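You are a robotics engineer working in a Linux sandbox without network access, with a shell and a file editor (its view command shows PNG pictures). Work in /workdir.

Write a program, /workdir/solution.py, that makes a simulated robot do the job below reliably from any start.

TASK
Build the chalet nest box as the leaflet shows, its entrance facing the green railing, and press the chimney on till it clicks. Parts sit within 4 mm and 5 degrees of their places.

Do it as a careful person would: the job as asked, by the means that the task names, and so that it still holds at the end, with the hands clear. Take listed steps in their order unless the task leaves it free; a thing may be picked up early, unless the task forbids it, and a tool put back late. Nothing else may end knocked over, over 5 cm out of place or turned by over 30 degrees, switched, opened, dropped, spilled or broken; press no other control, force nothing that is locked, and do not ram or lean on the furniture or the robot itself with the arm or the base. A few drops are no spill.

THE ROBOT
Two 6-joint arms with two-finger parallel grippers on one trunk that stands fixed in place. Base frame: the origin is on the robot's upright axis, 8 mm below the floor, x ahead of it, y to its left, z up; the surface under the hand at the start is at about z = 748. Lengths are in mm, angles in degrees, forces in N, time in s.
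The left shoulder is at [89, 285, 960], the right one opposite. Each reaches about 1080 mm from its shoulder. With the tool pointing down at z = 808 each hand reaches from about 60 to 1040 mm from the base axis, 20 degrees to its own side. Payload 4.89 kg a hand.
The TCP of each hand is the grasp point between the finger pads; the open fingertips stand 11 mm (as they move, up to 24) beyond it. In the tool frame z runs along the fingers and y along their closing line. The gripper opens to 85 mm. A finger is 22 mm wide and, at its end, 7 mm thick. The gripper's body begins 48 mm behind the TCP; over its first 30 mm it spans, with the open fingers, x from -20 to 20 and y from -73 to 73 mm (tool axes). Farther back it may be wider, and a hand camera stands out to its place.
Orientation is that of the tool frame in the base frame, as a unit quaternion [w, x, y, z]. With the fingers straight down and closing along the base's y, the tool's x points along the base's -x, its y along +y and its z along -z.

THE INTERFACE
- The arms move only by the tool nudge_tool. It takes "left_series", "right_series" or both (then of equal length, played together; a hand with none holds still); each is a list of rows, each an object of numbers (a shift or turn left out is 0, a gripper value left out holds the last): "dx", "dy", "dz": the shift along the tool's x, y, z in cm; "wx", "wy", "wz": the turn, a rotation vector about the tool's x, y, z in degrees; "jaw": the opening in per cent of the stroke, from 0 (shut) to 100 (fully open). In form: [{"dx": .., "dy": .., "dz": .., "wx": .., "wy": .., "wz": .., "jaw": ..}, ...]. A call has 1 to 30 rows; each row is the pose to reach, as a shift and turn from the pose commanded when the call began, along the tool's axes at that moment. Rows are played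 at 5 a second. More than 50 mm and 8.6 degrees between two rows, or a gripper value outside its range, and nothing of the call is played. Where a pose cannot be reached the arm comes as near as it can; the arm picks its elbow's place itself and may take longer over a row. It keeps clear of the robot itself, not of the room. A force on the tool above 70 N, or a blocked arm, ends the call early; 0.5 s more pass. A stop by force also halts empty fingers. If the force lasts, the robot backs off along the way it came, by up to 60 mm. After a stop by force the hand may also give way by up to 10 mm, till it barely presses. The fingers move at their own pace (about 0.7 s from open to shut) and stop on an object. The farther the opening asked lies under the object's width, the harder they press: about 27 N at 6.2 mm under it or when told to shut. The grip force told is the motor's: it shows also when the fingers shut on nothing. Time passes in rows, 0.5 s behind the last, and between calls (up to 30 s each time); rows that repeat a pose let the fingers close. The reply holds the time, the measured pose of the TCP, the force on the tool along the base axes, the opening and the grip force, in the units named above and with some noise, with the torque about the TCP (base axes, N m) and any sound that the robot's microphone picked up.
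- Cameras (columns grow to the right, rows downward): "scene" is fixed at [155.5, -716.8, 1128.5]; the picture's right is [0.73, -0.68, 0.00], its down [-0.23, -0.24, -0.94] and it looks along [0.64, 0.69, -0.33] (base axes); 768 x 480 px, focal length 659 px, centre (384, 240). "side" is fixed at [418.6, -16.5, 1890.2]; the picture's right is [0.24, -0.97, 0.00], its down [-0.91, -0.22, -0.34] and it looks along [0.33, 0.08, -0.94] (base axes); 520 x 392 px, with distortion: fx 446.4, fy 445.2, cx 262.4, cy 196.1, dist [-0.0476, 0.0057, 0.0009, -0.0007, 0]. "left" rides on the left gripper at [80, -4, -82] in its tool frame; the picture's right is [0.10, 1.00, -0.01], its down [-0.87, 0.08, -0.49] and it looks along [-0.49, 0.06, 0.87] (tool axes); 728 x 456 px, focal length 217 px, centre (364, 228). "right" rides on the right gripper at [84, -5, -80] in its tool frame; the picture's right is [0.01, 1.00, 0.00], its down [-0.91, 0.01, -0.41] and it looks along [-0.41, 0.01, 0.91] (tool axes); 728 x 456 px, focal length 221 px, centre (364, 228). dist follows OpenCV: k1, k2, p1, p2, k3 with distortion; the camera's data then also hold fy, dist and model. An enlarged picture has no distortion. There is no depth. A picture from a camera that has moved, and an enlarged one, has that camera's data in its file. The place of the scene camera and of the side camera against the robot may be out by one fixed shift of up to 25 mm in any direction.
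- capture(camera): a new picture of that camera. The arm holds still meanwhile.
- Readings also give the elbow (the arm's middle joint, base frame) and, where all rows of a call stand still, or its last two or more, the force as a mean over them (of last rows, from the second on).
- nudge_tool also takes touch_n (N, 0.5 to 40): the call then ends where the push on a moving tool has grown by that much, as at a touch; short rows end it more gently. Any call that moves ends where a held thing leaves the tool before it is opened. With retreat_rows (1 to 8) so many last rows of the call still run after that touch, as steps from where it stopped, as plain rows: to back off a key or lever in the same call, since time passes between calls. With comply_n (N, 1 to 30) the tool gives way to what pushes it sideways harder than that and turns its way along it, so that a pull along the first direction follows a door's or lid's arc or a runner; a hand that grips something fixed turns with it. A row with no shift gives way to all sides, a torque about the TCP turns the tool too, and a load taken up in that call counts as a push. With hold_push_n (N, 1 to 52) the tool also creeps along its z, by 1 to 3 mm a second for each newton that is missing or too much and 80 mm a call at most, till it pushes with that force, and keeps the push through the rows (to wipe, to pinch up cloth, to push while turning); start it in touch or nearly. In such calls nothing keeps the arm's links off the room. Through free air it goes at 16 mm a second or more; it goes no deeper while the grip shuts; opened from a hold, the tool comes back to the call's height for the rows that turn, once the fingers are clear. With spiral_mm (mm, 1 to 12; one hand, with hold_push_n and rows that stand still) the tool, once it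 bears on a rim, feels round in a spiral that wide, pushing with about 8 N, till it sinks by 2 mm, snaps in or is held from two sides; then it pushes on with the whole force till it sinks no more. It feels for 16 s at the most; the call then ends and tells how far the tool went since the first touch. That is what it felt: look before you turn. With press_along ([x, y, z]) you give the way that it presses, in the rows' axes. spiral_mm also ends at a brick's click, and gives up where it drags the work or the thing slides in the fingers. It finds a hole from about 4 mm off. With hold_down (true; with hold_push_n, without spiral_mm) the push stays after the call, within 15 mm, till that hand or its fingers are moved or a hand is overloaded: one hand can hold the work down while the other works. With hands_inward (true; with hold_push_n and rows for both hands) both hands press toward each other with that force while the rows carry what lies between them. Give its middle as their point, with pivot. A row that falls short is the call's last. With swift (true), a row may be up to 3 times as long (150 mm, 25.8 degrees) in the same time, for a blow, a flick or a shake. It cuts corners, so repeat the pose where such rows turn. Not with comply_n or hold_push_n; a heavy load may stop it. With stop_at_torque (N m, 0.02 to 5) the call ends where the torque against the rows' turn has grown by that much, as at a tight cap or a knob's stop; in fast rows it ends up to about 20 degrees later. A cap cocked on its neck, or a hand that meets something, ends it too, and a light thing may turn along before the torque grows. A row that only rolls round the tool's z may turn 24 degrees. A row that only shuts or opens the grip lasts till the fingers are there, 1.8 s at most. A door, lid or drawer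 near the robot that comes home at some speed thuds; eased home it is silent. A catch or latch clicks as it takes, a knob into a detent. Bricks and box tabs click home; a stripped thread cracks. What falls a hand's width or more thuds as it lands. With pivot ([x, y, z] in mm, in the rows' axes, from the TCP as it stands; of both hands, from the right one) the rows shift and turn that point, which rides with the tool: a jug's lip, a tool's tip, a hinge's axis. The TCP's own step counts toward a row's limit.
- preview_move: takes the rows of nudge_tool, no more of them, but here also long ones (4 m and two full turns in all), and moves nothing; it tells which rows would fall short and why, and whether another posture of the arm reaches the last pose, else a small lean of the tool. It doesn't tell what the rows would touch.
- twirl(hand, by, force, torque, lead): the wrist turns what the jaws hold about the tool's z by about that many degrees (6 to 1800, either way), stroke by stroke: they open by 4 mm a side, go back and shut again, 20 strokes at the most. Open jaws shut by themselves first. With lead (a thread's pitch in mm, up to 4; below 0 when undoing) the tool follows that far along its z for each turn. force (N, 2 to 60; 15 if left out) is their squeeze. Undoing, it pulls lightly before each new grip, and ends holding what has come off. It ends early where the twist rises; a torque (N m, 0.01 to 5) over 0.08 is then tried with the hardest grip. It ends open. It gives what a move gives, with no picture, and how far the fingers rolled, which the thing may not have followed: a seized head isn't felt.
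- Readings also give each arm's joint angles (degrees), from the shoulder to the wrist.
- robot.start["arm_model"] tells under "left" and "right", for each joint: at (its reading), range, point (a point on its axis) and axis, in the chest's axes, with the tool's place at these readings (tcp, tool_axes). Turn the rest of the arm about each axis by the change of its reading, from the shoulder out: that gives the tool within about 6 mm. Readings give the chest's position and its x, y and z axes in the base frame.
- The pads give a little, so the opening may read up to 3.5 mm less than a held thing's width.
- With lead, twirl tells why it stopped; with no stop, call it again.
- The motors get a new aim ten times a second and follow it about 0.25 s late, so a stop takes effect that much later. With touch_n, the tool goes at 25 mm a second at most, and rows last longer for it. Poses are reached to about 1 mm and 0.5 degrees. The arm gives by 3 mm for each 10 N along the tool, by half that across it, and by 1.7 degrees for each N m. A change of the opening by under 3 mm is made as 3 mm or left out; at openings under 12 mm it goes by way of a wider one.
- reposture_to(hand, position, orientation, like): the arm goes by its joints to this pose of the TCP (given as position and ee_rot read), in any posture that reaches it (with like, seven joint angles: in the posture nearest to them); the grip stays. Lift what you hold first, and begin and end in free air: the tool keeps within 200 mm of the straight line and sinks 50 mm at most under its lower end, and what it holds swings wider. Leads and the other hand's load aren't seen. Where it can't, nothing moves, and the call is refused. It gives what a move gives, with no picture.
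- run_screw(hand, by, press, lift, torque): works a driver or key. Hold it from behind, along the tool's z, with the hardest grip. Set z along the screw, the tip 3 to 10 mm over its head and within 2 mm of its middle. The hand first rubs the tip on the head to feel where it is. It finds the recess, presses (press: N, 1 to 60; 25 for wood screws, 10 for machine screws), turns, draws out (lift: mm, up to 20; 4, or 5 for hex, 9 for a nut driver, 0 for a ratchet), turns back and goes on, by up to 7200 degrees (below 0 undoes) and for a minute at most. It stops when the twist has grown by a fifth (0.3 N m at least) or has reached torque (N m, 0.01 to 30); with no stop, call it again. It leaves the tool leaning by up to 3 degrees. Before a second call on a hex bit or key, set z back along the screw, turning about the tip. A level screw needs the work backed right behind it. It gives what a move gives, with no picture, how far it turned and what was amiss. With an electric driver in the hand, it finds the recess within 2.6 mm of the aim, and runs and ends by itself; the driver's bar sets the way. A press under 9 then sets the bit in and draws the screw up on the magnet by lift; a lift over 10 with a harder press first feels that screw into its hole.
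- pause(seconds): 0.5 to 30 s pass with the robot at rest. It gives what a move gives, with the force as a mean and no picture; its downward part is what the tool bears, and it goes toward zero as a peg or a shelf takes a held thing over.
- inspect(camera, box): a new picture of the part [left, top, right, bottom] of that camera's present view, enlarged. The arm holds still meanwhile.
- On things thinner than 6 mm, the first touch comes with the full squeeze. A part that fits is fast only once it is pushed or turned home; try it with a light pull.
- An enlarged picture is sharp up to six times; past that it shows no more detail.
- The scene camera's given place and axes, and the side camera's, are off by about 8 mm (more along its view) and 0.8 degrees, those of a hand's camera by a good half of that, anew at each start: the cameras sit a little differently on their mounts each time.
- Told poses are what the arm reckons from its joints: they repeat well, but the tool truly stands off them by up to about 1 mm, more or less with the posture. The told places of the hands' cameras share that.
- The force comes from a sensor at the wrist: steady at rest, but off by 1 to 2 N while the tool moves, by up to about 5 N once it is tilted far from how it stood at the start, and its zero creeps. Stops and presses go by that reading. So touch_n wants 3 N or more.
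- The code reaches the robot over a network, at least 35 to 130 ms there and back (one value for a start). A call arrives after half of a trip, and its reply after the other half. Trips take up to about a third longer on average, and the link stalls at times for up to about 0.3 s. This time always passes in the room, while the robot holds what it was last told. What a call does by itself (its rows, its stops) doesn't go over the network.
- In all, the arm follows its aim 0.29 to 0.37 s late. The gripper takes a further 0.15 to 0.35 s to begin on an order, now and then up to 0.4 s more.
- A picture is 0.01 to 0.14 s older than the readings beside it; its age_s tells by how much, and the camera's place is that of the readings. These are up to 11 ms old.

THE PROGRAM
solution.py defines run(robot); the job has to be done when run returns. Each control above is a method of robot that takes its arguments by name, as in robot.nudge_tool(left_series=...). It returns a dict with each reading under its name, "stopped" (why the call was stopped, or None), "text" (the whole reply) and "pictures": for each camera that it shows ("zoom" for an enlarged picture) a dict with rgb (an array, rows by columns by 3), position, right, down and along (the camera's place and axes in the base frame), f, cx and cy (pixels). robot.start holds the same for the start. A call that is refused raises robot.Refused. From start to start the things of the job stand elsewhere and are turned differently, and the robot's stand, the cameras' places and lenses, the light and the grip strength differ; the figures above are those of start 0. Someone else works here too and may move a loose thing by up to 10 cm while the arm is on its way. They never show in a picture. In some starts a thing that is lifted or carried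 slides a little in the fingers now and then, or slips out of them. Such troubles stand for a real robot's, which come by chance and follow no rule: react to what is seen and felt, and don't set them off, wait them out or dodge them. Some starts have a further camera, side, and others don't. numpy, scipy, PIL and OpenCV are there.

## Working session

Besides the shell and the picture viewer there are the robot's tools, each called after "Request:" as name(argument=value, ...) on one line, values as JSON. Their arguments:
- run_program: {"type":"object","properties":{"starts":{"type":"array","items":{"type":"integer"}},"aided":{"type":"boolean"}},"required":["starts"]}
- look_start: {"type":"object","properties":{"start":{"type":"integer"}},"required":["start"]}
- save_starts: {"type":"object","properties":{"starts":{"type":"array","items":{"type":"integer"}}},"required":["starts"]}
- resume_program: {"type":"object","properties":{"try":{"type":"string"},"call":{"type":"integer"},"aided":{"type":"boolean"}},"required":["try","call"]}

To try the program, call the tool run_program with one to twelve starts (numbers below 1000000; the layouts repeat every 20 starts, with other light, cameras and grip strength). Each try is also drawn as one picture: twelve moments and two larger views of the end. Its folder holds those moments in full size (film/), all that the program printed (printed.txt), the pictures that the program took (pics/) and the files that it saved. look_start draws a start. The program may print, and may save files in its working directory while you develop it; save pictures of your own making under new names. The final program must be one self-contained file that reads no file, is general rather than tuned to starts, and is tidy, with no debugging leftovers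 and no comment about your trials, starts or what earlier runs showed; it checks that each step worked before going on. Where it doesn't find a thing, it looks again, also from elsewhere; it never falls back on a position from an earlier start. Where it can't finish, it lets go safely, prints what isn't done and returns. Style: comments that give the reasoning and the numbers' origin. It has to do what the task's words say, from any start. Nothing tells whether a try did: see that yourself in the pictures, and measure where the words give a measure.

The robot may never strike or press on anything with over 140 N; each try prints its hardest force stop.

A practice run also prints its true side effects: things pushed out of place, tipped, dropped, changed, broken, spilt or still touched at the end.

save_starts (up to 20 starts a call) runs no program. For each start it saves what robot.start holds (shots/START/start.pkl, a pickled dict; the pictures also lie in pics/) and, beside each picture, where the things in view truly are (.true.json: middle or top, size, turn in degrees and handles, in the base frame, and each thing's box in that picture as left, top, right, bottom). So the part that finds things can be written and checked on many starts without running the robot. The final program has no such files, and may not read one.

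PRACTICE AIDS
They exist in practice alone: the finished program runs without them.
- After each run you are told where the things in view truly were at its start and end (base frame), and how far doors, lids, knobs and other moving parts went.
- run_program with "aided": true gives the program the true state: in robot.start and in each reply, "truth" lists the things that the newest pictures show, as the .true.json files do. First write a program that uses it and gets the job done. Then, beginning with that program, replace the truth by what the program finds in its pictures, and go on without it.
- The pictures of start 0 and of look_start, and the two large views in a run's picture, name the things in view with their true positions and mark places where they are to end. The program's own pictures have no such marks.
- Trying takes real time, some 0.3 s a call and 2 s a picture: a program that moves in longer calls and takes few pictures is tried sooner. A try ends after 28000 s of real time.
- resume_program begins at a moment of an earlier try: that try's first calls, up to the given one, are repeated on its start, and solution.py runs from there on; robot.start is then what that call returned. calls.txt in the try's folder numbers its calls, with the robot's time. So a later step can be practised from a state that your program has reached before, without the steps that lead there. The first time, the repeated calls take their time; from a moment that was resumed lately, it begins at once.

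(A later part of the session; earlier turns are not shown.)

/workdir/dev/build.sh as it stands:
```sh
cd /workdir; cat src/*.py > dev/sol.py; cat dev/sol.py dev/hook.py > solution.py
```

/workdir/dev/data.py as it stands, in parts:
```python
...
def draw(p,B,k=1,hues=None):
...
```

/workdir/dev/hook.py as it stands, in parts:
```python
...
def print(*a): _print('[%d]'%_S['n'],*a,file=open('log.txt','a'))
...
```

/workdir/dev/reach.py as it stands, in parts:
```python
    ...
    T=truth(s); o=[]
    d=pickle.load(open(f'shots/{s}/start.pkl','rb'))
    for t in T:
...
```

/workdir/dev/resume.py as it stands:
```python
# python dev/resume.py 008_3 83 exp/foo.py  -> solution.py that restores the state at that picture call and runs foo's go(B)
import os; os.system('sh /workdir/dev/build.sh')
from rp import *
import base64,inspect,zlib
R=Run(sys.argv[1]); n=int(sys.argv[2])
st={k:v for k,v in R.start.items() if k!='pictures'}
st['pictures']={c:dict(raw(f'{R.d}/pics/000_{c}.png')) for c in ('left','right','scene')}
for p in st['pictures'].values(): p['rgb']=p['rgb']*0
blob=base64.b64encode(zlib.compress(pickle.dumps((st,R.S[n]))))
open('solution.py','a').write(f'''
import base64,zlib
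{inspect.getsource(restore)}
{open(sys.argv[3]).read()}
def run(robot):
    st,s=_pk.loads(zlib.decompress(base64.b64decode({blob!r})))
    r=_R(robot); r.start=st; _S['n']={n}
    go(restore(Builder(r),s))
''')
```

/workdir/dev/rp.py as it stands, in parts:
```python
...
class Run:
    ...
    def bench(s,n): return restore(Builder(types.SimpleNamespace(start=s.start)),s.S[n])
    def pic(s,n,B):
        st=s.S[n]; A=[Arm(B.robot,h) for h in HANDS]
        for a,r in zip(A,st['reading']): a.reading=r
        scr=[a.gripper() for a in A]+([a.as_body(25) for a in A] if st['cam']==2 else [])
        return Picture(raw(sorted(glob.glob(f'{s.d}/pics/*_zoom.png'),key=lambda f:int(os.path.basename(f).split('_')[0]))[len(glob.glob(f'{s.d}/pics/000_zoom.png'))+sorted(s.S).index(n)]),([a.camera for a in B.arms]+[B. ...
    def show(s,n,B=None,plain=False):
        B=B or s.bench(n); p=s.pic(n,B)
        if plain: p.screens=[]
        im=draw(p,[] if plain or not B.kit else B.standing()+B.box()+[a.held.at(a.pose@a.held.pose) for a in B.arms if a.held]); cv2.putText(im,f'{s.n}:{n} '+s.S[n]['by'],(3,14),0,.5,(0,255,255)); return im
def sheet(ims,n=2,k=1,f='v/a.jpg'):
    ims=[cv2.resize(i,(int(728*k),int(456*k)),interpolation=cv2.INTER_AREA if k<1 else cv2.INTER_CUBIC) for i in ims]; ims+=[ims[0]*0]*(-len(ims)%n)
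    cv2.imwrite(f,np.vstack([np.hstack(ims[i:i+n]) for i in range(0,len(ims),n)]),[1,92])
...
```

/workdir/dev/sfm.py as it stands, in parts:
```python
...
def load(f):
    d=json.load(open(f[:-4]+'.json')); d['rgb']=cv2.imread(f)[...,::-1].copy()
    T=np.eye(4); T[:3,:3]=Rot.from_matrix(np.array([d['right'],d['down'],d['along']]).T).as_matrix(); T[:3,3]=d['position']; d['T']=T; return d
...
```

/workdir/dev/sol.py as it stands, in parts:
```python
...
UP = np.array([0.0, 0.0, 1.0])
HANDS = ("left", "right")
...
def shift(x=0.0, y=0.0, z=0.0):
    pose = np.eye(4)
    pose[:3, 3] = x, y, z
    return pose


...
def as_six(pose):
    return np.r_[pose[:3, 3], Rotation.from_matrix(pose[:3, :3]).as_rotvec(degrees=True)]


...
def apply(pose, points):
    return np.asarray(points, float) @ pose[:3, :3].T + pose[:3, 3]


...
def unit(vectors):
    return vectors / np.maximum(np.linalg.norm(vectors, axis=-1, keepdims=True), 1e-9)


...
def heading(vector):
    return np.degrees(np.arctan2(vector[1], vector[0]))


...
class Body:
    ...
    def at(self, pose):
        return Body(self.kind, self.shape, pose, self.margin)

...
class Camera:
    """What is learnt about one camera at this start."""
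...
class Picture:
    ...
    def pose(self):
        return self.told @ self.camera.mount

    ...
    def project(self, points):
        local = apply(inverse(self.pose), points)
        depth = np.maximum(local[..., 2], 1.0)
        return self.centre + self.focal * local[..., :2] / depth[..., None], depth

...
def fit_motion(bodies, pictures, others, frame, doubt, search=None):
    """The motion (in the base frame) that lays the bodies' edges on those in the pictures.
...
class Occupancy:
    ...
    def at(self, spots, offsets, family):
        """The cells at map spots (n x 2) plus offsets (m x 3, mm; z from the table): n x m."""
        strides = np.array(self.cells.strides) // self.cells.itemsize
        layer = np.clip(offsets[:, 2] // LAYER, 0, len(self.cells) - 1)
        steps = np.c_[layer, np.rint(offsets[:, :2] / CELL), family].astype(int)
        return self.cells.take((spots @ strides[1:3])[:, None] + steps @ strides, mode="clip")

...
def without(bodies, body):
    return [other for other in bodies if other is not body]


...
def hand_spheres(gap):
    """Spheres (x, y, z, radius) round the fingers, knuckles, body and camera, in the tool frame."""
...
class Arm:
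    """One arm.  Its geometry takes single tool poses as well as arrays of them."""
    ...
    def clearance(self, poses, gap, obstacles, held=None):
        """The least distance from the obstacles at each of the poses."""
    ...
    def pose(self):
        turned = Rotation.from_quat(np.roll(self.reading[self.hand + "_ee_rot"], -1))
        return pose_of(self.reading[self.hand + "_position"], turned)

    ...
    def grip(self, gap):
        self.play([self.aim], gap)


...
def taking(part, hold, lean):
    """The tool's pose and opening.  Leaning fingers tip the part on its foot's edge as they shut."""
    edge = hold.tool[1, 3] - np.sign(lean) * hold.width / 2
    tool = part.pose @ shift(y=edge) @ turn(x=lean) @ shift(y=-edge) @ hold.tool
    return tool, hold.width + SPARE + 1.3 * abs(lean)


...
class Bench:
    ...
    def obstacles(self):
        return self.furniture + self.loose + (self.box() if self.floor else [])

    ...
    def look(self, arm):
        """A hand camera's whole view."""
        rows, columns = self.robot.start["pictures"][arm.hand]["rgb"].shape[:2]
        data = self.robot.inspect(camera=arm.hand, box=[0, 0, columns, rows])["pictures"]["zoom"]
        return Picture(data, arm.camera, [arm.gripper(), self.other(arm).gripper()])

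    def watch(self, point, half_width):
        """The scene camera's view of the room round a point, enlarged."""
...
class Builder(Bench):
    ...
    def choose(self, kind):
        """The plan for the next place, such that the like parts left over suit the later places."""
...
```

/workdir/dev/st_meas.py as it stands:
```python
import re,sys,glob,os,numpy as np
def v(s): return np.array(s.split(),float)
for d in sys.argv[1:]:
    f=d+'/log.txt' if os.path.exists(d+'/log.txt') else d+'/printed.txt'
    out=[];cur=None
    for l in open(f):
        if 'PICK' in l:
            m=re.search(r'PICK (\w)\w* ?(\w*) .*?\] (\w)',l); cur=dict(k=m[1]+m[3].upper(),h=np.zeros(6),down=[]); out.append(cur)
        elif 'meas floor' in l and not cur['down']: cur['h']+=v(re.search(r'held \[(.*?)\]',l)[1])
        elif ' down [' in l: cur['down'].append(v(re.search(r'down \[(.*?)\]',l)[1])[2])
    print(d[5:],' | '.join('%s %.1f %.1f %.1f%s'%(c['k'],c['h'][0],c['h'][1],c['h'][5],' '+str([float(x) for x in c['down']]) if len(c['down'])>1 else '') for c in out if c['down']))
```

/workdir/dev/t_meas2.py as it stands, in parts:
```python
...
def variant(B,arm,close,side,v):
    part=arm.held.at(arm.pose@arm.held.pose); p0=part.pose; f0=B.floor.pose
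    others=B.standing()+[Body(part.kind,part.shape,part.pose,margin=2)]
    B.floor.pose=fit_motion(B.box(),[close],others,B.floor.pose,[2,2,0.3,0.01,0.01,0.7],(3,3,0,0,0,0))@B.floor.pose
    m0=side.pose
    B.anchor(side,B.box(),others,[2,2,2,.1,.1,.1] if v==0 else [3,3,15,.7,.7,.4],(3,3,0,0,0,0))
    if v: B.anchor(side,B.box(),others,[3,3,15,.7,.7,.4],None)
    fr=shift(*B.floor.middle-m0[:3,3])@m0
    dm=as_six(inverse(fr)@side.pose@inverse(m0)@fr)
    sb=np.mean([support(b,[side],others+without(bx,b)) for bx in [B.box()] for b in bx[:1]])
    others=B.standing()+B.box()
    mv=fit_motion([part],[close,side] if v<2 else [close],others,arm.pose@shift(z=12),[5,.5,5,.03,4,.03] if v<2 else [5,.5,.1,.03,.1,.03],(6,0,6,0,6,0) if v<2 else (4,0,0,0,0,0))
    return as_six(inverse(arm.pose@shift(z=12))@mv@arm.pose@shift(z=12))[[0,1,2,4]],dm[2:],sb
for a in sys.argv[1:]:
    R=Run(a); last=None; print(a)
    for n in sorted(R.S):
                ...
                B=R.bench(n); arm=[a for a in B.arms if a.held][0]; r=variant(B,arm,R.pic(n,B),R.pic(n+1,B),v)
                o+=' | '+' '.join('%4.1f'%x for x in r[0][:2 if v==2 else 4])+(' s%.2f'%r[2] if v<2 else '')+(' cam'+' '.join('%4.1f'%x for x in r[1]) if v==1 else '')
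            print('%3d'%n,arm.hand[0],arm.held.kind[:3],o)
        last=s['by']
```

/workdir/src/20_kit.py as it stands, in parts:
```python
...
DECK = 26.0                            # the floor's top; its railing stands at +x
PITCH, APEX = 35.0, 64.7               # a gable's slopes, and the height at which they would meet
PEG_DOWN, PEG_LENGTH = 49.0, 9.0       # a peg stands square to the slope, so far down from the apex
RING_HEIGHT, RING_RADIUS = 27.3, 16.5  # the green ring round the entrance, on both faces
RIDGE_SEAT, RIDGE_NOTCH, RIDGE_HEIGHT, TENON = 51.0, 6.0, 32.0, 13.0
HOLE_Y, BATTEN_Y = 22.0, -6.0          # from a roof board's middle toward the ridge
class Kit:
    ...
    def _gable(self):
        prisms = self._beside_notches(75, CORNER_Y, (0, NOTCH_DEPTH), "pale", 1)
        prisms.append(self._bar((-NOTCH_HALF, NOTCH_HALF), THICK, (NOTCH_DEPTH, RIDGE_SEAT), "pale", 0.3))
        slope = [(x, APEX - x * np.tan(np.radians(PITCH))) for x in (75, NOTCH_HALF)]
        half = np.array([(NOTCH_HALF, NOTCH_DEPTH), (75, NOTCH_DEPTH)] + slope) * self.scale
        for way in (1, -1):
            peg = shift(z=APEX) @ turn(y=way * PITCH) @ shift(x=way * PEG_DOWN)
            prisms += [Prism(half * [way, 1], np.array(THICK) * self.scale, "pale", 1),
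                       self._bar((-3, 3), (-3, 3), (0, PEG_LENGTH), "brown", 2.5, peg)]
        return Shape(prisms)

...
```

```bash
cd /workdir && sed -e "s/print(d\[5:\].*/print(d[5:],' | '.join('%s z%.1f seat %.1f'%(c['k'],c['h'][2],c['down'][0]-c['h'][2]) for c in out if c['down']))/" dev/st_meas.py > /tmp/x.py; python /tmp/x.py runs/008_start{0,1,6,8,10}; grep confirm runs/008_start1/printed.txt | tr -s ' ' | tr '\n' ' '
```

```text
008_start0 lR z-0.3 seat -0.1 | lL z-0.1 seat 0.1 | sR z-0.1 seat 0.3 | sR z-0.1 seat 0.4 | lL z-0.1 seat -0.4 | lL z0.2 seat -0.6 | sR z-0.1 seat -0.4
008_start1 lR z0.0 seat -0.7 | lL z0.5 seat -0.8 | sR z2.2 seat 7.4 | sL z1.0 seat -0.8 | lR z0.5 seat -1.0 | lL z0.8 seat -0.7 | sR z2.0 seat -0.8 | sL z0.8 seat -1.0 | lR z1.4 seat -1.9 | lL z1.7 seat -1.3 | eR z2.0 seat -1.4 | pL z1.5 seat -0.9 | rL z1.5 seat -0.7 | rL z0.6 seat -1.3 | rR z1.4 seat -1.9 | cR z0.6 seat 1.4
008_start6 lR z-0.6 seat -0.3 | lL z0.0 seat -0.2 | sL z0.6 seat -1.0 | sR z0.9 seat 8.6 | lR z-0.3 seat -0.6 | lL z0.6 seat -0.8 | sL z0.5 seat -0.5
008_start8 lR z1.0 seat -0.8 | lL z0.4 seat -0.3 | sL z0.5 seat -0.3 | sR z0.7 seat -0.9 | lL z0.5 seat -0.7 | lL z0.4 seat -0.4 | sL z0.6 seat -0.6 | sR z0.7 seat -1.0 | lL z1.2 seat -1.1 | lL z-0.1 seat 0.1 | eL z0.8 seat -0.7 | pL z1.0 seat -1.0 | rL z-0.3 seat 4.8
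008_start10 lL z0.4 seat -0.1 | lL z0.3 seat 6.7 | sR z1.0 seat -0.5 | sL z-0.1 seat -0.1 | lL z0.1 seat 0.4 | lR z0.4 seat -0.5 | sR z0.4 seat -0.2 | sL z-0.4 seat 0.1 | lL z0.5 seat -0.6 | lL z-0.3 seat 0.1 | eR z0.4 seat 0.0
[54] confirm 0.76 [-0.3 -0.6 -0.5 -0.5 0.1 -0.2] [73] confirm 0.79 [ 0.3 -0.4 -0. -0.6 0.1 -0.3] [117] confirm 0.81 [ 0.4 -0.8 0.7 -0.1 0.2 -0.1] [136] confirm 0.80 [-0.9 0.4 -0. 0.1 0.2 0.2] [155] confirm 0.83 [ 0.4 0.5 -0.3 -0.1 -0. -0. ] [174] confirm 0.84 [-0.6 -0.4 -0. -0.4 -0.1 -0.3] [193] confirm 0.77 [ 0.6 -0.5 1. -0.7 0.1 -0. ] [213] confirm 0.85 [0. 0.2 0.1 0.1 0.3 0.2] [232] confirm 0.83 [ 0. -0.4 -0.5 0.2 0.1 -0. ] [251] confirm 0.84 [-0.5 -0.6 -0. -0.2 -0. -0.1] [270] confirm 0.73 [ 1. 0.1 1.2 -0.3 -0.4 -0.3] [289] confirm 0.77 [-0.1 -0.8 0.8 -0.4 -0.1 -0.4] [307] confirm 0.84 [-0.2 0.1 0.6 0.1 -0.1 0.3] [325] confirm 0.86 [-0.7 -0.5 -0.7 -0.2 0. 0. ] [344] confirm 0.78 [ 0.9 0.2 -0.4 0.2 -0.4 0.3] [377] confirm 0.76 [-0.2 -0.2 0.6 -0.6 1. 0.1] 
```

```bash
cd /workdir && grep -A40 'PICK entr' runs/008_start8/printed.txt | grep -v picked | tr -s ' ' | cut -c1-120; python dev/t_meas.py 008_8 273
```

```text
[221] PICK entrance gable [819.2 410.7 776.2] left cost 9 pitch -0 lean 0 [ 0. -0. 54.1] t 312.9
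[230] meas floor [-0.1 0.5 0.3 0.2] held [ 0.5 -0.3 0.8 -0.1 -0.1 0.2] sup 0.75
[233] meas floor [-0.1 0.3 0.1 0. ] held [ 0.3 0.4 0. -0. -0. 0.1] sup 0.76
[235] down [-0.5 0.2 0.1 -0.2 0. 0. ] F [-0.9 -0.1 8.9]
[239] confirm 0.76 [-0.5 0. 0.8 -0.2 0.1 0. ]
[239] PICK plain gable [574.7 437.4 776.2] left cost 19 pitch -0 lean 0 [ 0. -0. 54.1] t 333.9
[248] meas floor [-0. -0.4 0.3 -0.2] held [ 1.2 -0.4 1.3 0. -0. 0.1] sup 0.80
[251] meas floor [ 0.1 -0.1 -0.1 -0. ] held [-0.8 0.3 -0.3 0. 0. 0. ] sup 0.78
[253] down [-0.6 -0. 0. 0.2 0.1 -0.1] F [-0.5 0.5 7.8]
[257] confirm 0.80 [-0.1 -0. 1.2 -0. 0.1 -0.1]
[257] PICK ridge beam [ 732.4 -140.3 769.2] left cost 30 pitch -0 lean 0 [ 0. -0. 33.7] t 356.0
[266] meas floor [-0.1 -0.3 -0.4 0.1] held [-0.4 0.1 -0.9 -0. 0.3 -0.2] sup 0.87
[269] meas floor [ 0.1 -0.1 0.1 0. ] held [ 0.2 -0.2 0.6 -0.1 -0.1 0.1] sup 0.88
[271] down [ 0.4 0.3 4.5 -0.2 -0.6 0.3] F [-0.3 -0.9 1.4]
[274] meas floor [ 0. 0.1 0. -0. ] held [ 0.6 -0. 0.6 -0.1 -2.7 0.1] sup 0.87
[276] down [-0.4 0.2 4.2 0.1 -0.3 -0.1] F [ 0. -0.9 1.1]
[279] meas floor [-0.1 0.1 0. 0. ] held [ 1. 0.1 0.4 0. -3. 0.1] sup 0.85
[281] down [ 0.8 1.2 8.2 -0. -0. 0. ] F [ 0. -0.4 1.2]
[284] meas floor [-0. -0.5 -0.1 0. ] held [-0.2 -0.3 -0. -0.1 0.1 -0. ] sup 0.87
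[286] down [-0.4 -1.5 8.4 -0.1 0.1 0. ] F [-0.9 -0.1 1.6]
[289] meas floor [-0.2 0.2 0.1 -0. ] held [-0.1 -0.1 -0.2 -0. 0. -0. ] sup 0.87
[291] down [ 0.7 -1.6 8.2 -0.1 0.1 0. ] F [-0.4 -0.2 1.6]
[294] meas floor [-0. 0.1 -0. -0. ] held [ 0. 0.2 0.2 -0. -0. -0. ] sup 0.86
[296] down [-1.3 0.7 8.4 -0.1 0.1 0. ] F [-0.8 -0.2 0.5]
[296] trouble: the ridge beam does not go into its place
[296] not finished: the ridge beam does not go into its place
[296] END cpu 39
0.8553696669961564 [ 0.1  0.1  0.   0.  -0.  -0. ] [ 0.7 -0.   0.7 -0.1 -2.8  0.1]
```

View /workdir/v/a.jpg

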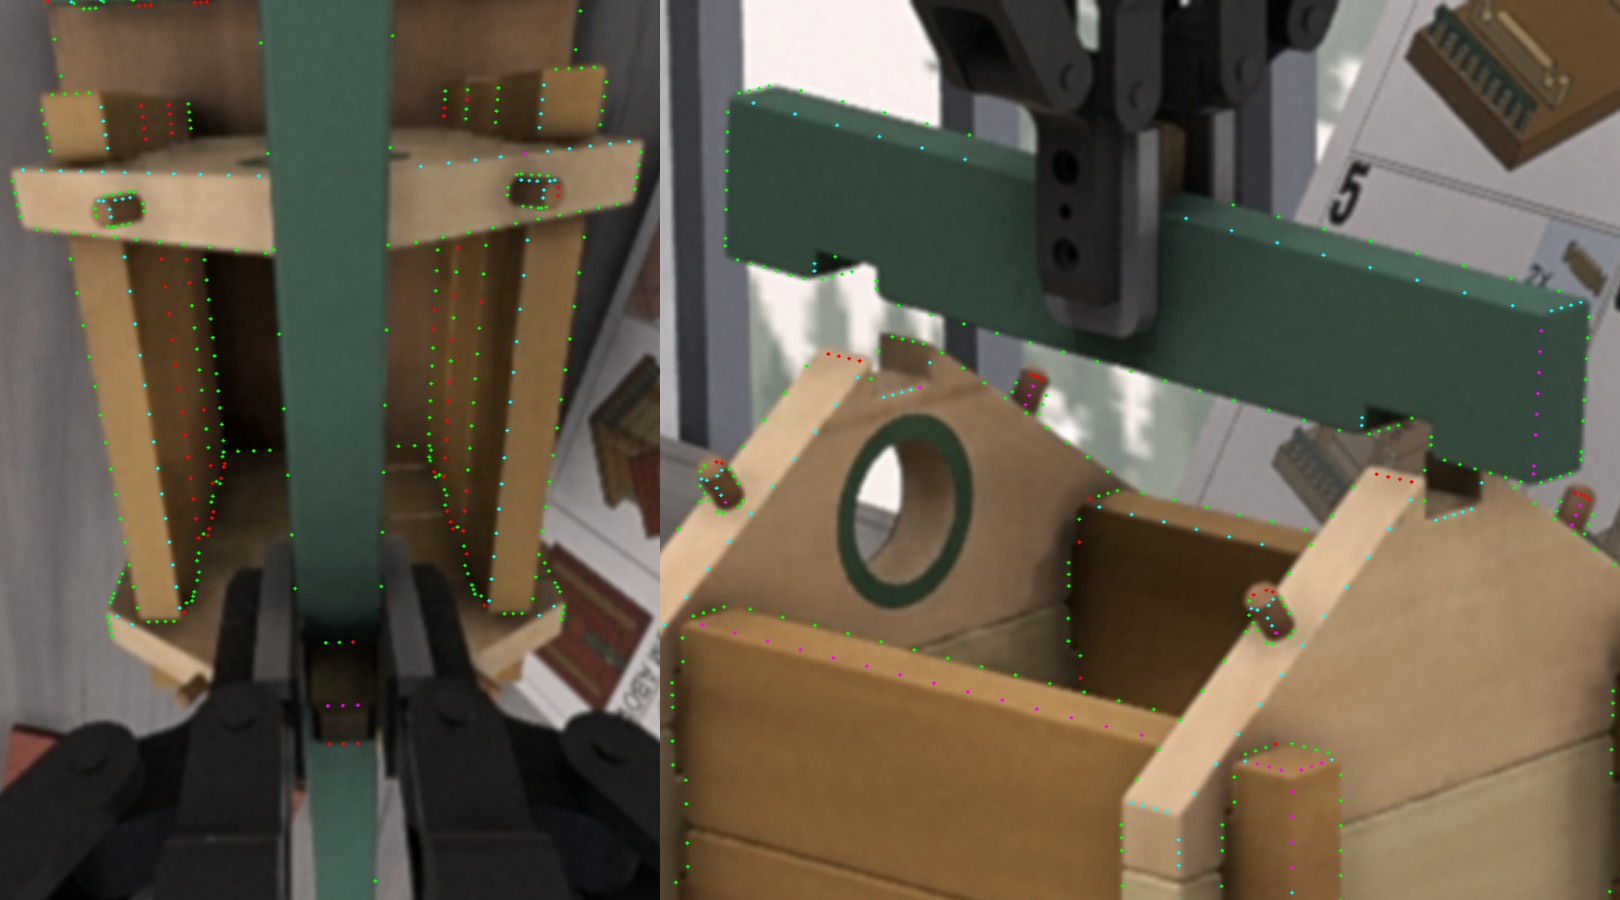

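```bash
cd /workdir && sed -i 's/PITCH, APEX = 35.0, 64.7 /PITCH, APEX = 35.0, 65.1 /; s/RIDGE_HEIGHT, TENON = 51.0,/RIDGE_HEIGHT, TENON = 51.6,/; s/PEG_DOWN, PEG_LENGTH = 49.0, 9.0 /PEG_DOWN, PEG_LENGTH = 49.0, 9.5 /; s/(0, PEG_LENGTH), "brown", 2.5/(0, PEG_LENGTH), "brown", 2.2/' src/20_kit.py && sh dev/build.sh && python - <<'E'
s=open('dev/t_meas2.py').read()
a=s.index("    mv=fit_motion"); b=s.index("    return as_six")
s=s[:a]+'''    if v==0: mv=fit_motion([part],[close],others,arm.pose@shift(z=12),[5,.5,.1,.03,.1,.03],(4,0,0,0,0,0))
    else:
        mv=fit_motion([part],[close,side],others,arm.pose@shift(z=12),[5,.5,5,.03,4,.03],(6,0,6,0,6,0))
        if v==2:
            part=part.at(mv@part.pose); m2=fit_motion([part],[close],others,part.pose,[1,.5,1.5,.01,.01,.01])
            six=as_six(inverse(part.pose)@m2@part.pose); mv=part.pose@shift(*six[:2])@inverse(p0)
'''+s[b:]
s=s.replace("[2,2,2,.1,.1,.1] if v==0 else ","")
s=s.replace("o+=' | '+","o+=(' | ' if v else '')+' '.join('%4.1f'%x for x in r[0][:2]) #").replace("print('%3d'%n,arm.hand[0],arm.held.kind[:3],o)","print(arm.hand[0],arm.held.kind[:3],o,end='  ;  ' if (cnt:=cnt+1)%3 else '\\n')").replace("last=None;","last=None; cnt=0; print();")
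open('dev/t_meas2.py','w').write(s)
E
python dev/t_meas2.py 008_1 008_3 008_6 008_8 008_10 008_0
```

```text
008_1
r lon  0.0  0.4 | -0.7  0.4 | -0.0  0.4  ;  l lon  0.1 -0.2 |  0.3 -0.1 |  0.1 -0.2  ;  r sho  0.5  0.8 |  2.2  0.8 |  0.7  0.8
l sho  0.5 -0.2 |  0.6 -0.2 |  0.7 -0.2  ;  r lon  0.4  0.5 | -0.2  0.5 |  0.4  0.6  ;  l lon  0.3 -0.5 |  0.7 -0.4 |  0.4 -0.5
r sho  0.4  0.5 |  2.3  0.5 |  0.9  0.5  ;  l sho -0.1 -0.1 |  0.1 -0.2 | -0.0 -0.1  ;  r lon  0.2  0.4 | -0.1  0.4 |  0.1  0.4
l lon  0.7 -0.3 |  0.8 -0.2 |  0.7 -0.3  ;  r ent  0.2  0.4 |  1.4  0.4 |  1.0  0.5  ;  l pla  0.8 -0.0 |  0.3  0.1 |  1.0 -0.1
l rid  0.5 -0.1 |  0.2 -0.2 |  0.4 -0.1  ;  l roo -0.1 -0.4 | -0.2 -0.0 | -0.2 -0.4  ;  r roo  0.1  0.6 | -0.2  0.5 |  0.3  0.7
r chi -0.1  0.5 |  0.1  0.4 | -0.0  0.6  ;  
008_3
r lon -0.0 -0.2 | -2.2 -0.1 | -2.6 -0.2  ;  l lon  0.2  0.1 |  0.5  0.2 |  0.2  0.0  ;  l sho  0.4  0.5 |  0.5  0.5 |  0.4  0.6

008_6
r lon -0.2  0.1 | -1.0  0.1 | -0.3  0.1  ;  l lon  0.4  0.0 |  0.2  0.1 |  0.4  0.0  ;  l sho  0.3  0.2 |  0.0  0.3 |  0.2  0.2
r sho  0.3 -0.2 |  0.7 -0.2 |  0.5 -0.2  ;  r lon  0.3  0.4 | -1.2  0.4 |  0.2  0.4  ;  l lon  0.3 -0.4 |  0.3 -0.2 |  0.3 -0.4
l sho  0.5  0.2 |  0.5  0.3 |  0.5  0.2  ;  
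008_8
r lon -0.1 -0.2 | -0.5 -0.0 |  0.3 -0.0  ;  l lon  0.1  0.1 |  0.6  0.1 |  0.1  0.1  ;  l sho  0.8 -0.1 |  1.5 -0.1 |  0.9 -0.1
r sho  0.2  0.0 | -0.4 -0.0 |  0.0  0.0  ;  l lon  0.6  0.1 |  0.9  0.1 |  0.5  0.2  ;  l lon  0.3  0.1 |  0.2  0.1 |  0.2  0.1
l sho  0.2  0.0 |  1.6 -0.0 |  0.3  0.0  ;  r sho  0.1  0.2 | -0.3  0.1 | -0.1  0.1  ;  l lon -0.1 -0.2 |  0.6 -0.2 | -0.0 -0.2
l lon  0.4  0.2 |  0.6  0.1 |  0.3  0.2  ;  l ent -0.6  0.2 |  1.0  0.2 |  0.4  0.2  ;  l pla  0.2  0.4 |  1.1  0.3 |  1.1  0.4
l rid -0.2  0.1 | -0.1  0.0 | -0.3  0.1  ;  
008_10
l lon  0.2 -0.1 |  0.0  0.0 |  0.2 -0.1  ;  l lon  0.5 -0.2 |  0.8 -0.3 |  0.5 -0.2  ;  r sho -0.2  0.5 | -0.1  0.5 | -0.2  0.5
l sho -0.1  0.3 | -0.1  0.3 | -0.3  0.3  ;  l lon -0.1 -0.3 | -0.1 -0.2 | -0.2 -0.2  ;  r lon  0.2  0.6 |  0.0  0.7 |  0.1  0.5
r sho  0.3  0.5 | -0.2  0.5 |  0.1  0.5  ;  l sho  0.3  0.3 | -0.1  0.3 |  0.1  0.3  ;  l lon  0.2 -0.1 |  0.1  0.1 |  0.1 -0.0
l lon  0.1 -0.1 | -0.0  0.1 |  0.1 -0.1  ;  r ent -0.4  0.3 | -0.7  0.3 | -0.4  0.3  ;  
008_0
r lon  0.1  0.2 |  0.1  0.5 |  0.1  0.4  ;  l lon -0.2  0.2 |  0.4  0.2 | -0.2  0.3  ;  r sho  0.3 -0.1 | -0.1  0.2 |  0.2 -0.0
r sho -0.0  0.3 | -0.0  0.4 | -0.2  0.6  ;  l lon  0.0  0.4 | -0.1  0.4 | -0.2  0.5  ;  l lon -0.4  0.2 |  0.3  0.2 | -0.4  0.3
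r sho -0.0  0.2 | -0.1  0.3 | -0.2  0.2  ;  
```

```bash
cd /workdir && for s in 0 6; do tail -n 22 runs/008_start$s/printed.txt | grep -A3 -m1 PICK | cut -c1-330; done; python dev/rp.py 008_0 171 008_6 178
```

```text
[149] PICK short log [ 877.2 -219.5  767.5] right cost 44 pitch -0 lean 0 [-19.6   0.   38.7] t 185.0
[156]   picked d [-0.5  0.7  0.1  0.  -0.   0. ] gap 13.5 sup 0.76
[159]   meas floor [ 0.6  0.6  0.2 -0.1] held [-0.6  0.2 -1.7  0.   1.4 -0.1] sup 0.65
[162]   meas floor [-0.  -0.1 -0.1 -0.1] held [ 0.9 -0.1  1.6 -0.1 -1.5  0.1] sup 0.65
[157] PICK short log [666.6 153.7 767.8] left cost 23 pitch -0 lean 0 [ 0.  -0.  40.2] t 217.7
[163]   picked d [ 0.7 -0.3  0.1  0.   0.   0. ] gap 15.2 sup 0.90
[166]   meas floor [-0.3 -0.5 -0.4 -0.1] held [ 0.7 -0.4  0.9  0.1 -0.3  0.3] sup 0.75
[169]   meas floor [-0.1 -0.1 -0.1 -0.1] held [ 0.2  0.1 -0.4  0.2 -0.  -0. ] sup 0.80
```

View /workdir/v/a.jpg

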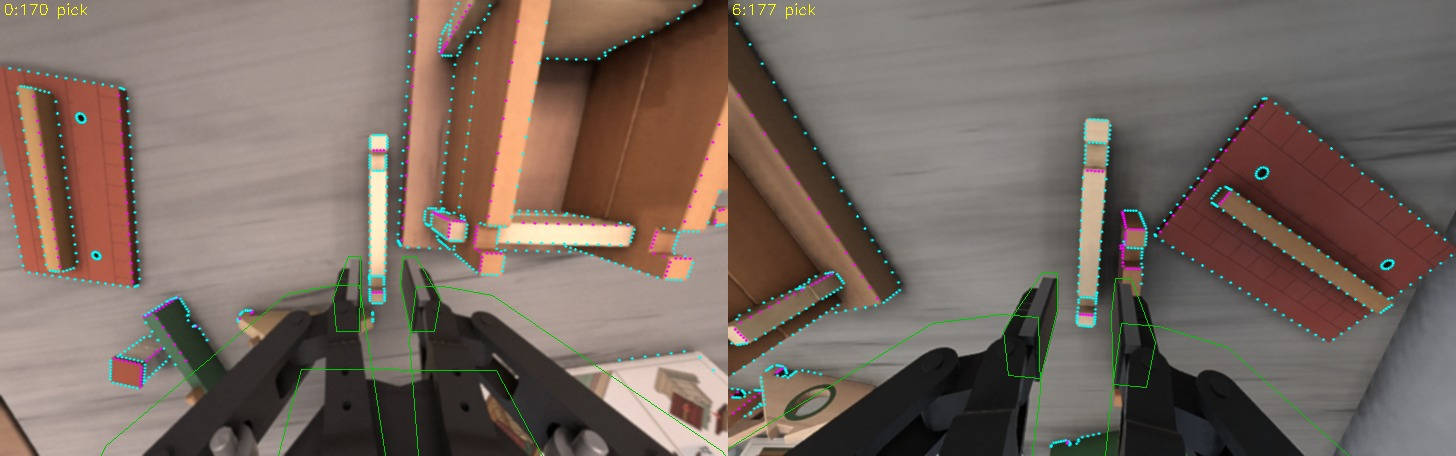

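```bash
cd /workdir && grep -A3 -m1 '^\[168\] PICK' runs/008_start0/printed.txt | cut -c1-400;  grep -A3 -m1 '^\[175\] PICK' runs/008_start6/printed.txt | cut -c1-400; sed -n 169,175p runs/008_start0/calls.txt | tr '\n' ';'; echo; sed -n 176,182p runs/008_start6/calls.txt | tr '\n' ';'; echo; sed -n 158,163p runs/008_start6/calls.txt | tr '\n' ';'; python - <<'E'
import sys; sys.path.insert(0,'dev')
from rp import *
for a,n in (('008_0',170),('008_6',177)):
    R=Run(a); B=R.bench(n); p=B.choose('short log'); tool,gap=taking(p.part,p.hold,p.lean); print(p.cost,p.hold.tool[:3,3],p.lean,gap,p.arm.gap)
    for b in without(B.obstacles(),p.part):
        c=p.arm.clearance(np.array([shift(z=z)@tool for z in (0,5,10,15,20,30)]),gap,[b])
        if c.min()<8: print(b.kind,c)
E
```

```text
[168] PICK short log [749.9 -88.1 767.5] right cost 79 pitch 12 lean 0 [22.6  0.  40.5] t 254.6
[181] stock: missing [] new [] gone []
[181] trouble: the fingers met something on the way down to the short log
[181] PICK short log [749.6 -88.2 767.5] right cost 78 pitch 12 lean 0 [22.6  0.  40.5] t 277.6
[175] PICK short log [592.8 265.7 767.8] left cost 68 pitch -0 lean 0 [-0.   0.  53.1] t 239.2
[188] stock: missing [] new [] gone []
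[188] trouble: the fingers met something on the way down to the short log
[188] PICK short log [592.6 265.7 767.9] left cost 68 pitch -0 lean 0 [-0.   0.  53.1] t 255.8
169 259.1 s nudge_tool;170 259.2 s inspect;171 260.3 s nudge_tool;172 263.2 s nudge_tool;173 265.2 s nudge_tool;174 267.8 s nudge_tool;175 267.9 s inspect;
176 243.1 s nudge_tool;177 243.2 s inspect;178 244.1 s nudge_tool;179 246.7 s nudge_tool;180 247.8 s nudge_tool;181 250.0 s nudge_tool;182 250.1 s inspect;
158 220.5 s nudge_tool;159 220.6 s inspect;160 221.5 s nudge_tool;161 224.0 s nudge_tool;162 225.5 s nudge_tool;163 227.0 s nudge_tool;78.72872890811249 [22.6  0.  40.5] 0 25.751203750968354 26.0
floor [ 1.1  1.6  2.2  4.2  9.2 19.2]
long log [ 7.9  7.9  7.9  7.9  7.9 15.1]
long log [3.2 3.2 3.2 3.2 5.5 7.9]
68.0480237200642 [-0.   0.  53.1] 0 27.09328491099803 27.2
long log [ 1.5  2.4  3.3  3.4  5.8 15.8]
```

```bash
cd /workdir && cat > exp/tight.py <<'E'
def go(B):
    p=B.choose('short log'); arm=p.arm; tool,gap=taking(p.part,p.hold,p.lean)
    for g in (gap,gap-4):
        arm.go(shift(z=45)@tool,gap=g)
        print(arm.go(tool,step=5,touch_n=6),as_six(inverse(tool)@arm.pose),arm.force,arm.gap)
        B.look(arm); B.watch(tool[:3,3],90)
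        arm.go(shift(z=45)@tool)
    # finger profile, seen square from the scene camera
    eye=Picture(B.robot.start["pictures"]["scene"], B.scene_camera).eye
    arm=B.arms[1]; pos=np.array([480,-330,1000.]); x=unit(eye-pos); y=unit(np.cross(-UP,-x)); P=shift(*pos); P[:3,:3]=np.c_[-x,y,np.cross(-x,y)]
    for g in (24,):
        arm.go(P,gap=g); arm.grip(g); B.watch(apply(arm.pose,[0,0,-20]),60)
E
python dev/resume.py 008_6 177 exp/tight.py
```

```text
(no output)
```

Request:
resume_program(try="008_start6", call=177, aided=true)

```text
start 6: the program ran to its end; ended at 258 s after 13 calls; force stops 0; side effects: none; picture: runs/011_start6/film.png
truly, at the start (base frame, mm): nest box floor middle [502.0, -48.0, 775.0], turned -89.0 degrees; long log middle [769.0, 11.0, 768.0], turned 179.0 degrees; long log middle [747.0, 113.0, 768.0], turned -4.0 degrees; short log middle [592.0, 266.0, 768.0], turned -16.0 degrees; short log middle [614.0, 208.0, 768.0], turned -8.0 degrees; long log middle [842.0, -544.0, 768.0], turned 157.0 degrees; long log middle [729.0, -331.0, 768.0], turned -103.0 degrees; short log middle [482.0, -194.0, 768.0], turned -9.0 degrees; short log middle [666.0, 154.0, 768.0], turned 4.0 degrees; long log middle [587.0, -309.0, 768.0], turned 177.0 degrees; long log middle [684.0, 277.0, 768.0], turned -13.0 degrees; entrance gable middle [744.0, -111.0, 779.0], turned -116.0 degrees; plain gable middle [786.0, -325.0, 779.0], turned -95.0 degrees; ridge beam middle [901.0, 239.0, 771.0], turned 101.0 degrees; roof board middle [646.0, 437.0, 759.0], turned -44.0 degrees; roof board middle [572.0, -500.0, 759.0], turned 1.0 degrees
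truly, at the end (base frame, mm): nest box floor middle [502.0, -48.0, 775.0], turned -89.0 degrees; long log middle [518.0, 12.0, 796.0], turned -179.0 degrees; long log middle [518.0, 12.0, 840.0], turned 0.0 degrees; short log middle [592.0, 266.0, 768.0], turned -16.0 degrees; short log middle [445.0, -49.0, 818.0], turned -90.0 degrees; long log middle [518.0, -107.0, 840.0], turned -179.0 degrees; long log middle [729.0, -331.0, 768.0], turned -103.0 degrees; short log middle [591.0, -47.0, 818.0], turned 90.0 degrees; short log middle [445.0, -48.0, 861.0], turned -90.0 degrees; long log middle [519.0, -107.0, 796.0], turned -179.0 degrees; long log middle [684.0, 277.0, 768.0], turned -14.0 degrees; entrance gable middle [744.0, -111.0, 779.0], turned -116.0 degrees; plain gable middle [786.0, -325.0, 779.0], turned -95.0 degrees; ridge beam middle [901.0, 239.0, 771.0], turned 101.0 degrees; roof board middle [646.0, 437.0, 759.0], turned -44.0 degrees; roof board middle [572.0, -500.0, 759.0], turned 1.0 degrees
```

```bash
cd /workdir && cat runs/011_start6/log.txt | tr -s ' ' | cut -c1-320; ls runs/011_start6/pics | tr '\n' ' '
```

```text
[179] stopped in row 10 (left hand): the force on the tool changed by as much as was asked; the commanded pose now lies on the row's line, as far along as the tool got [ 0.5 0.1 -7.6 -0.2 0.1 -0. ] [ 0.2 -0.4 0.5] 27.2
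[184] None [ 0.3 -0.2 -0.4 -0.1 0. -0. ] [ 0.1 -0.4 0.6] 23.2
205_zoom.json 205_zoom.png 208_zoom.json 208_zoom.png 209_zoom.json 209_zoom.png 214_zoom.json 214_zoom.png 215_zoom.json 215_zoom.png 219_zoom.json 219_zoom.png 
```

```bash
cd /workdir && python - <<'E'
import sys; sys.path.insert(0,'dev')
s=open('dev/rp.py').read()
s=s.replace("[len(glob.glob(f'{s.d}/pics/000_zoom.png'))+sorted(s.S).index(n)]","[sorted(s.S).index(n)-len(s.S)]")
open('dev/rp.py','w').write(s)
from rp import *
R=Run('011_6'); print(sorted(R.S)); ims=[R.show(181,plain=True)]
n=max(R.S); B=R.bench(n); p=R.pic(n,B); p.screens=p.screens[2:3]; im=draw(p,[]); a=B.arms[1]
for s in hand_spheres(a.gap):
    uv,d=p.project(apply(a.pose,s[:3])); cv2.circle(im,tuple(uv.astype(int).tolist()),int(s[3]*p.focal/d),(0,255,255))
sheet(ims+[im])
E
```

```text
[180, 181, 185, 186, 190]
```

View /workdir/v/a.jpg

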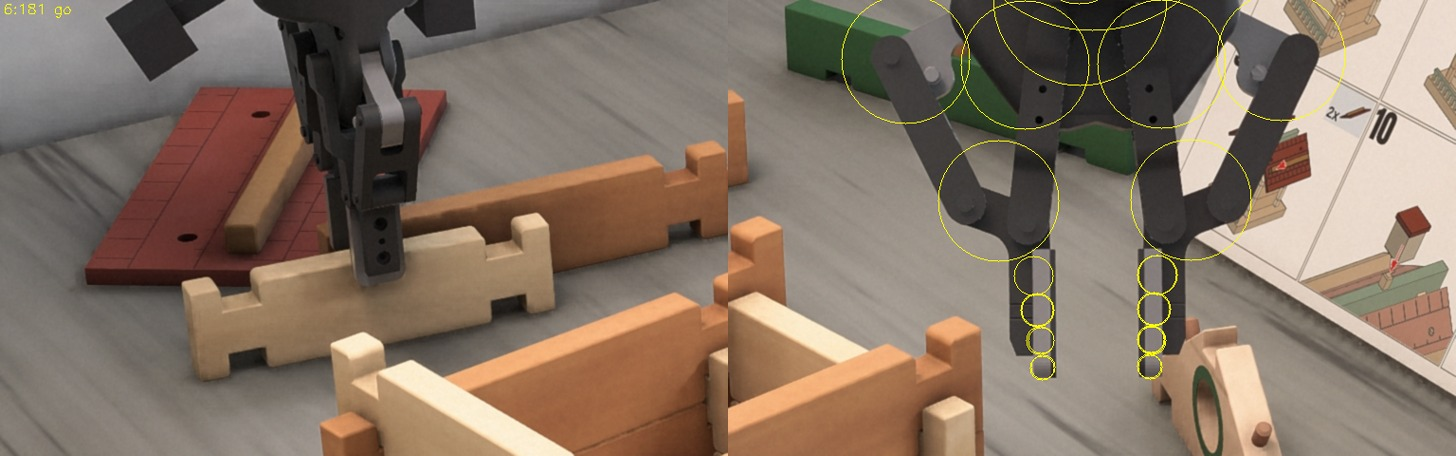

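```bash
cd /workdir && grep -A3 'PICK chim' runs/008_start1/printed.txt | cut -c1-200; python dev/rp.py 008_1 346 011_6 186p
```

```text
[344] PICK chimney [ 686.8 -447.   751.8] right cost 16 pitch -0 lean 0 [ 0.  0. 43.] t 431.0
[359] stock: missing [] new [('chimney', array([ 632.6, -472.9,  753.7]), np.float64(1.0))] gone [('chimney', array([ 687.2, -446.9,  751.8]))]
[359] trouble: the fingers missed the chimney
[359] PICK chimney [ 632.6 -472.9  753.7] right cost 16 pitch -0 lean 0 [ 0.  0. 43.] t 454.0
[365]   picked d [ 0.2  1.2 -0.1 -0.   0.  -0.1] gap 31.6 sup 0.58
[368]   meas floor [-0.9 -2.1  0.4 -0.2] held [ 0.4 -0.7  0.2 -1.1 -0.  -0. ] sup 0.72
[371]   meas floor [ 0.4 -0.1 -0.  -0. ] held [ 0.1  0.2  0.4  0.   0.  -0. ] sup 0.71
```

View /workdir/v/a.jpg

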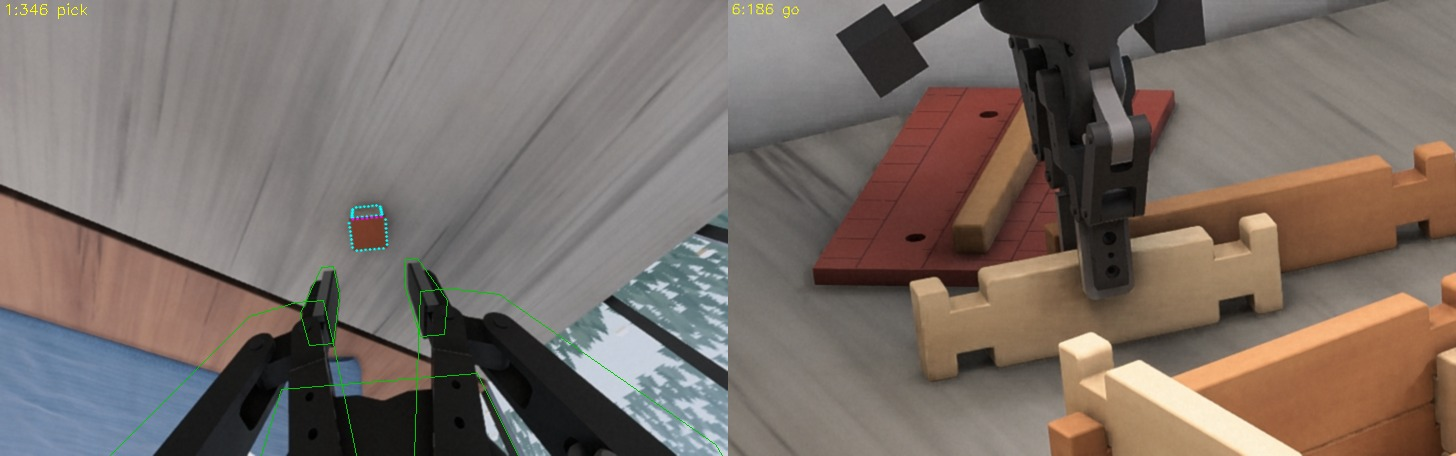

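```bash
cd /workdir && python - <<'E'
import sys; sys.path.insert(0,'dev')
from rp import *
ims=[]
for s in range(20):
    st=pickle.load(open(f'shots/{s}/start.pkl','rb')); p=Picture(st['pictures']['scene'],Camera())
    for h in HANDS[1:]:
        a=Arm(types.SimpleNamespace(start=st),h); c=apply(a.pose,[0,0,-100]); uv,d=p.project(c); r=int(150*p.focal/d)
        if uv[1]>r*.3 and len(ims)<6:
            M=np.array([[240/r,0,240-uv[0]*240/r],[0,240/r,200-uv[1]*240/r]]); im=cv2.warpAffine(np.ascontiguousarray(st['pictures']['scene']['rgb'][...,::-1]),M,(480,420),flags=cv2.INTER_CUBIC)
            cv2.putText(im,f'{s} view az %.0f'%heading((p.eye-c)@a.pose[:3,:3]),(3,14),0,.5,(0,255,255)); ims.append(im)
cv2.imwrite('v/a.jpg',np.vstack([np.hstack(ims[:3]),np.hstack(ims[3:])]))
E
```

```text
(no output)
```

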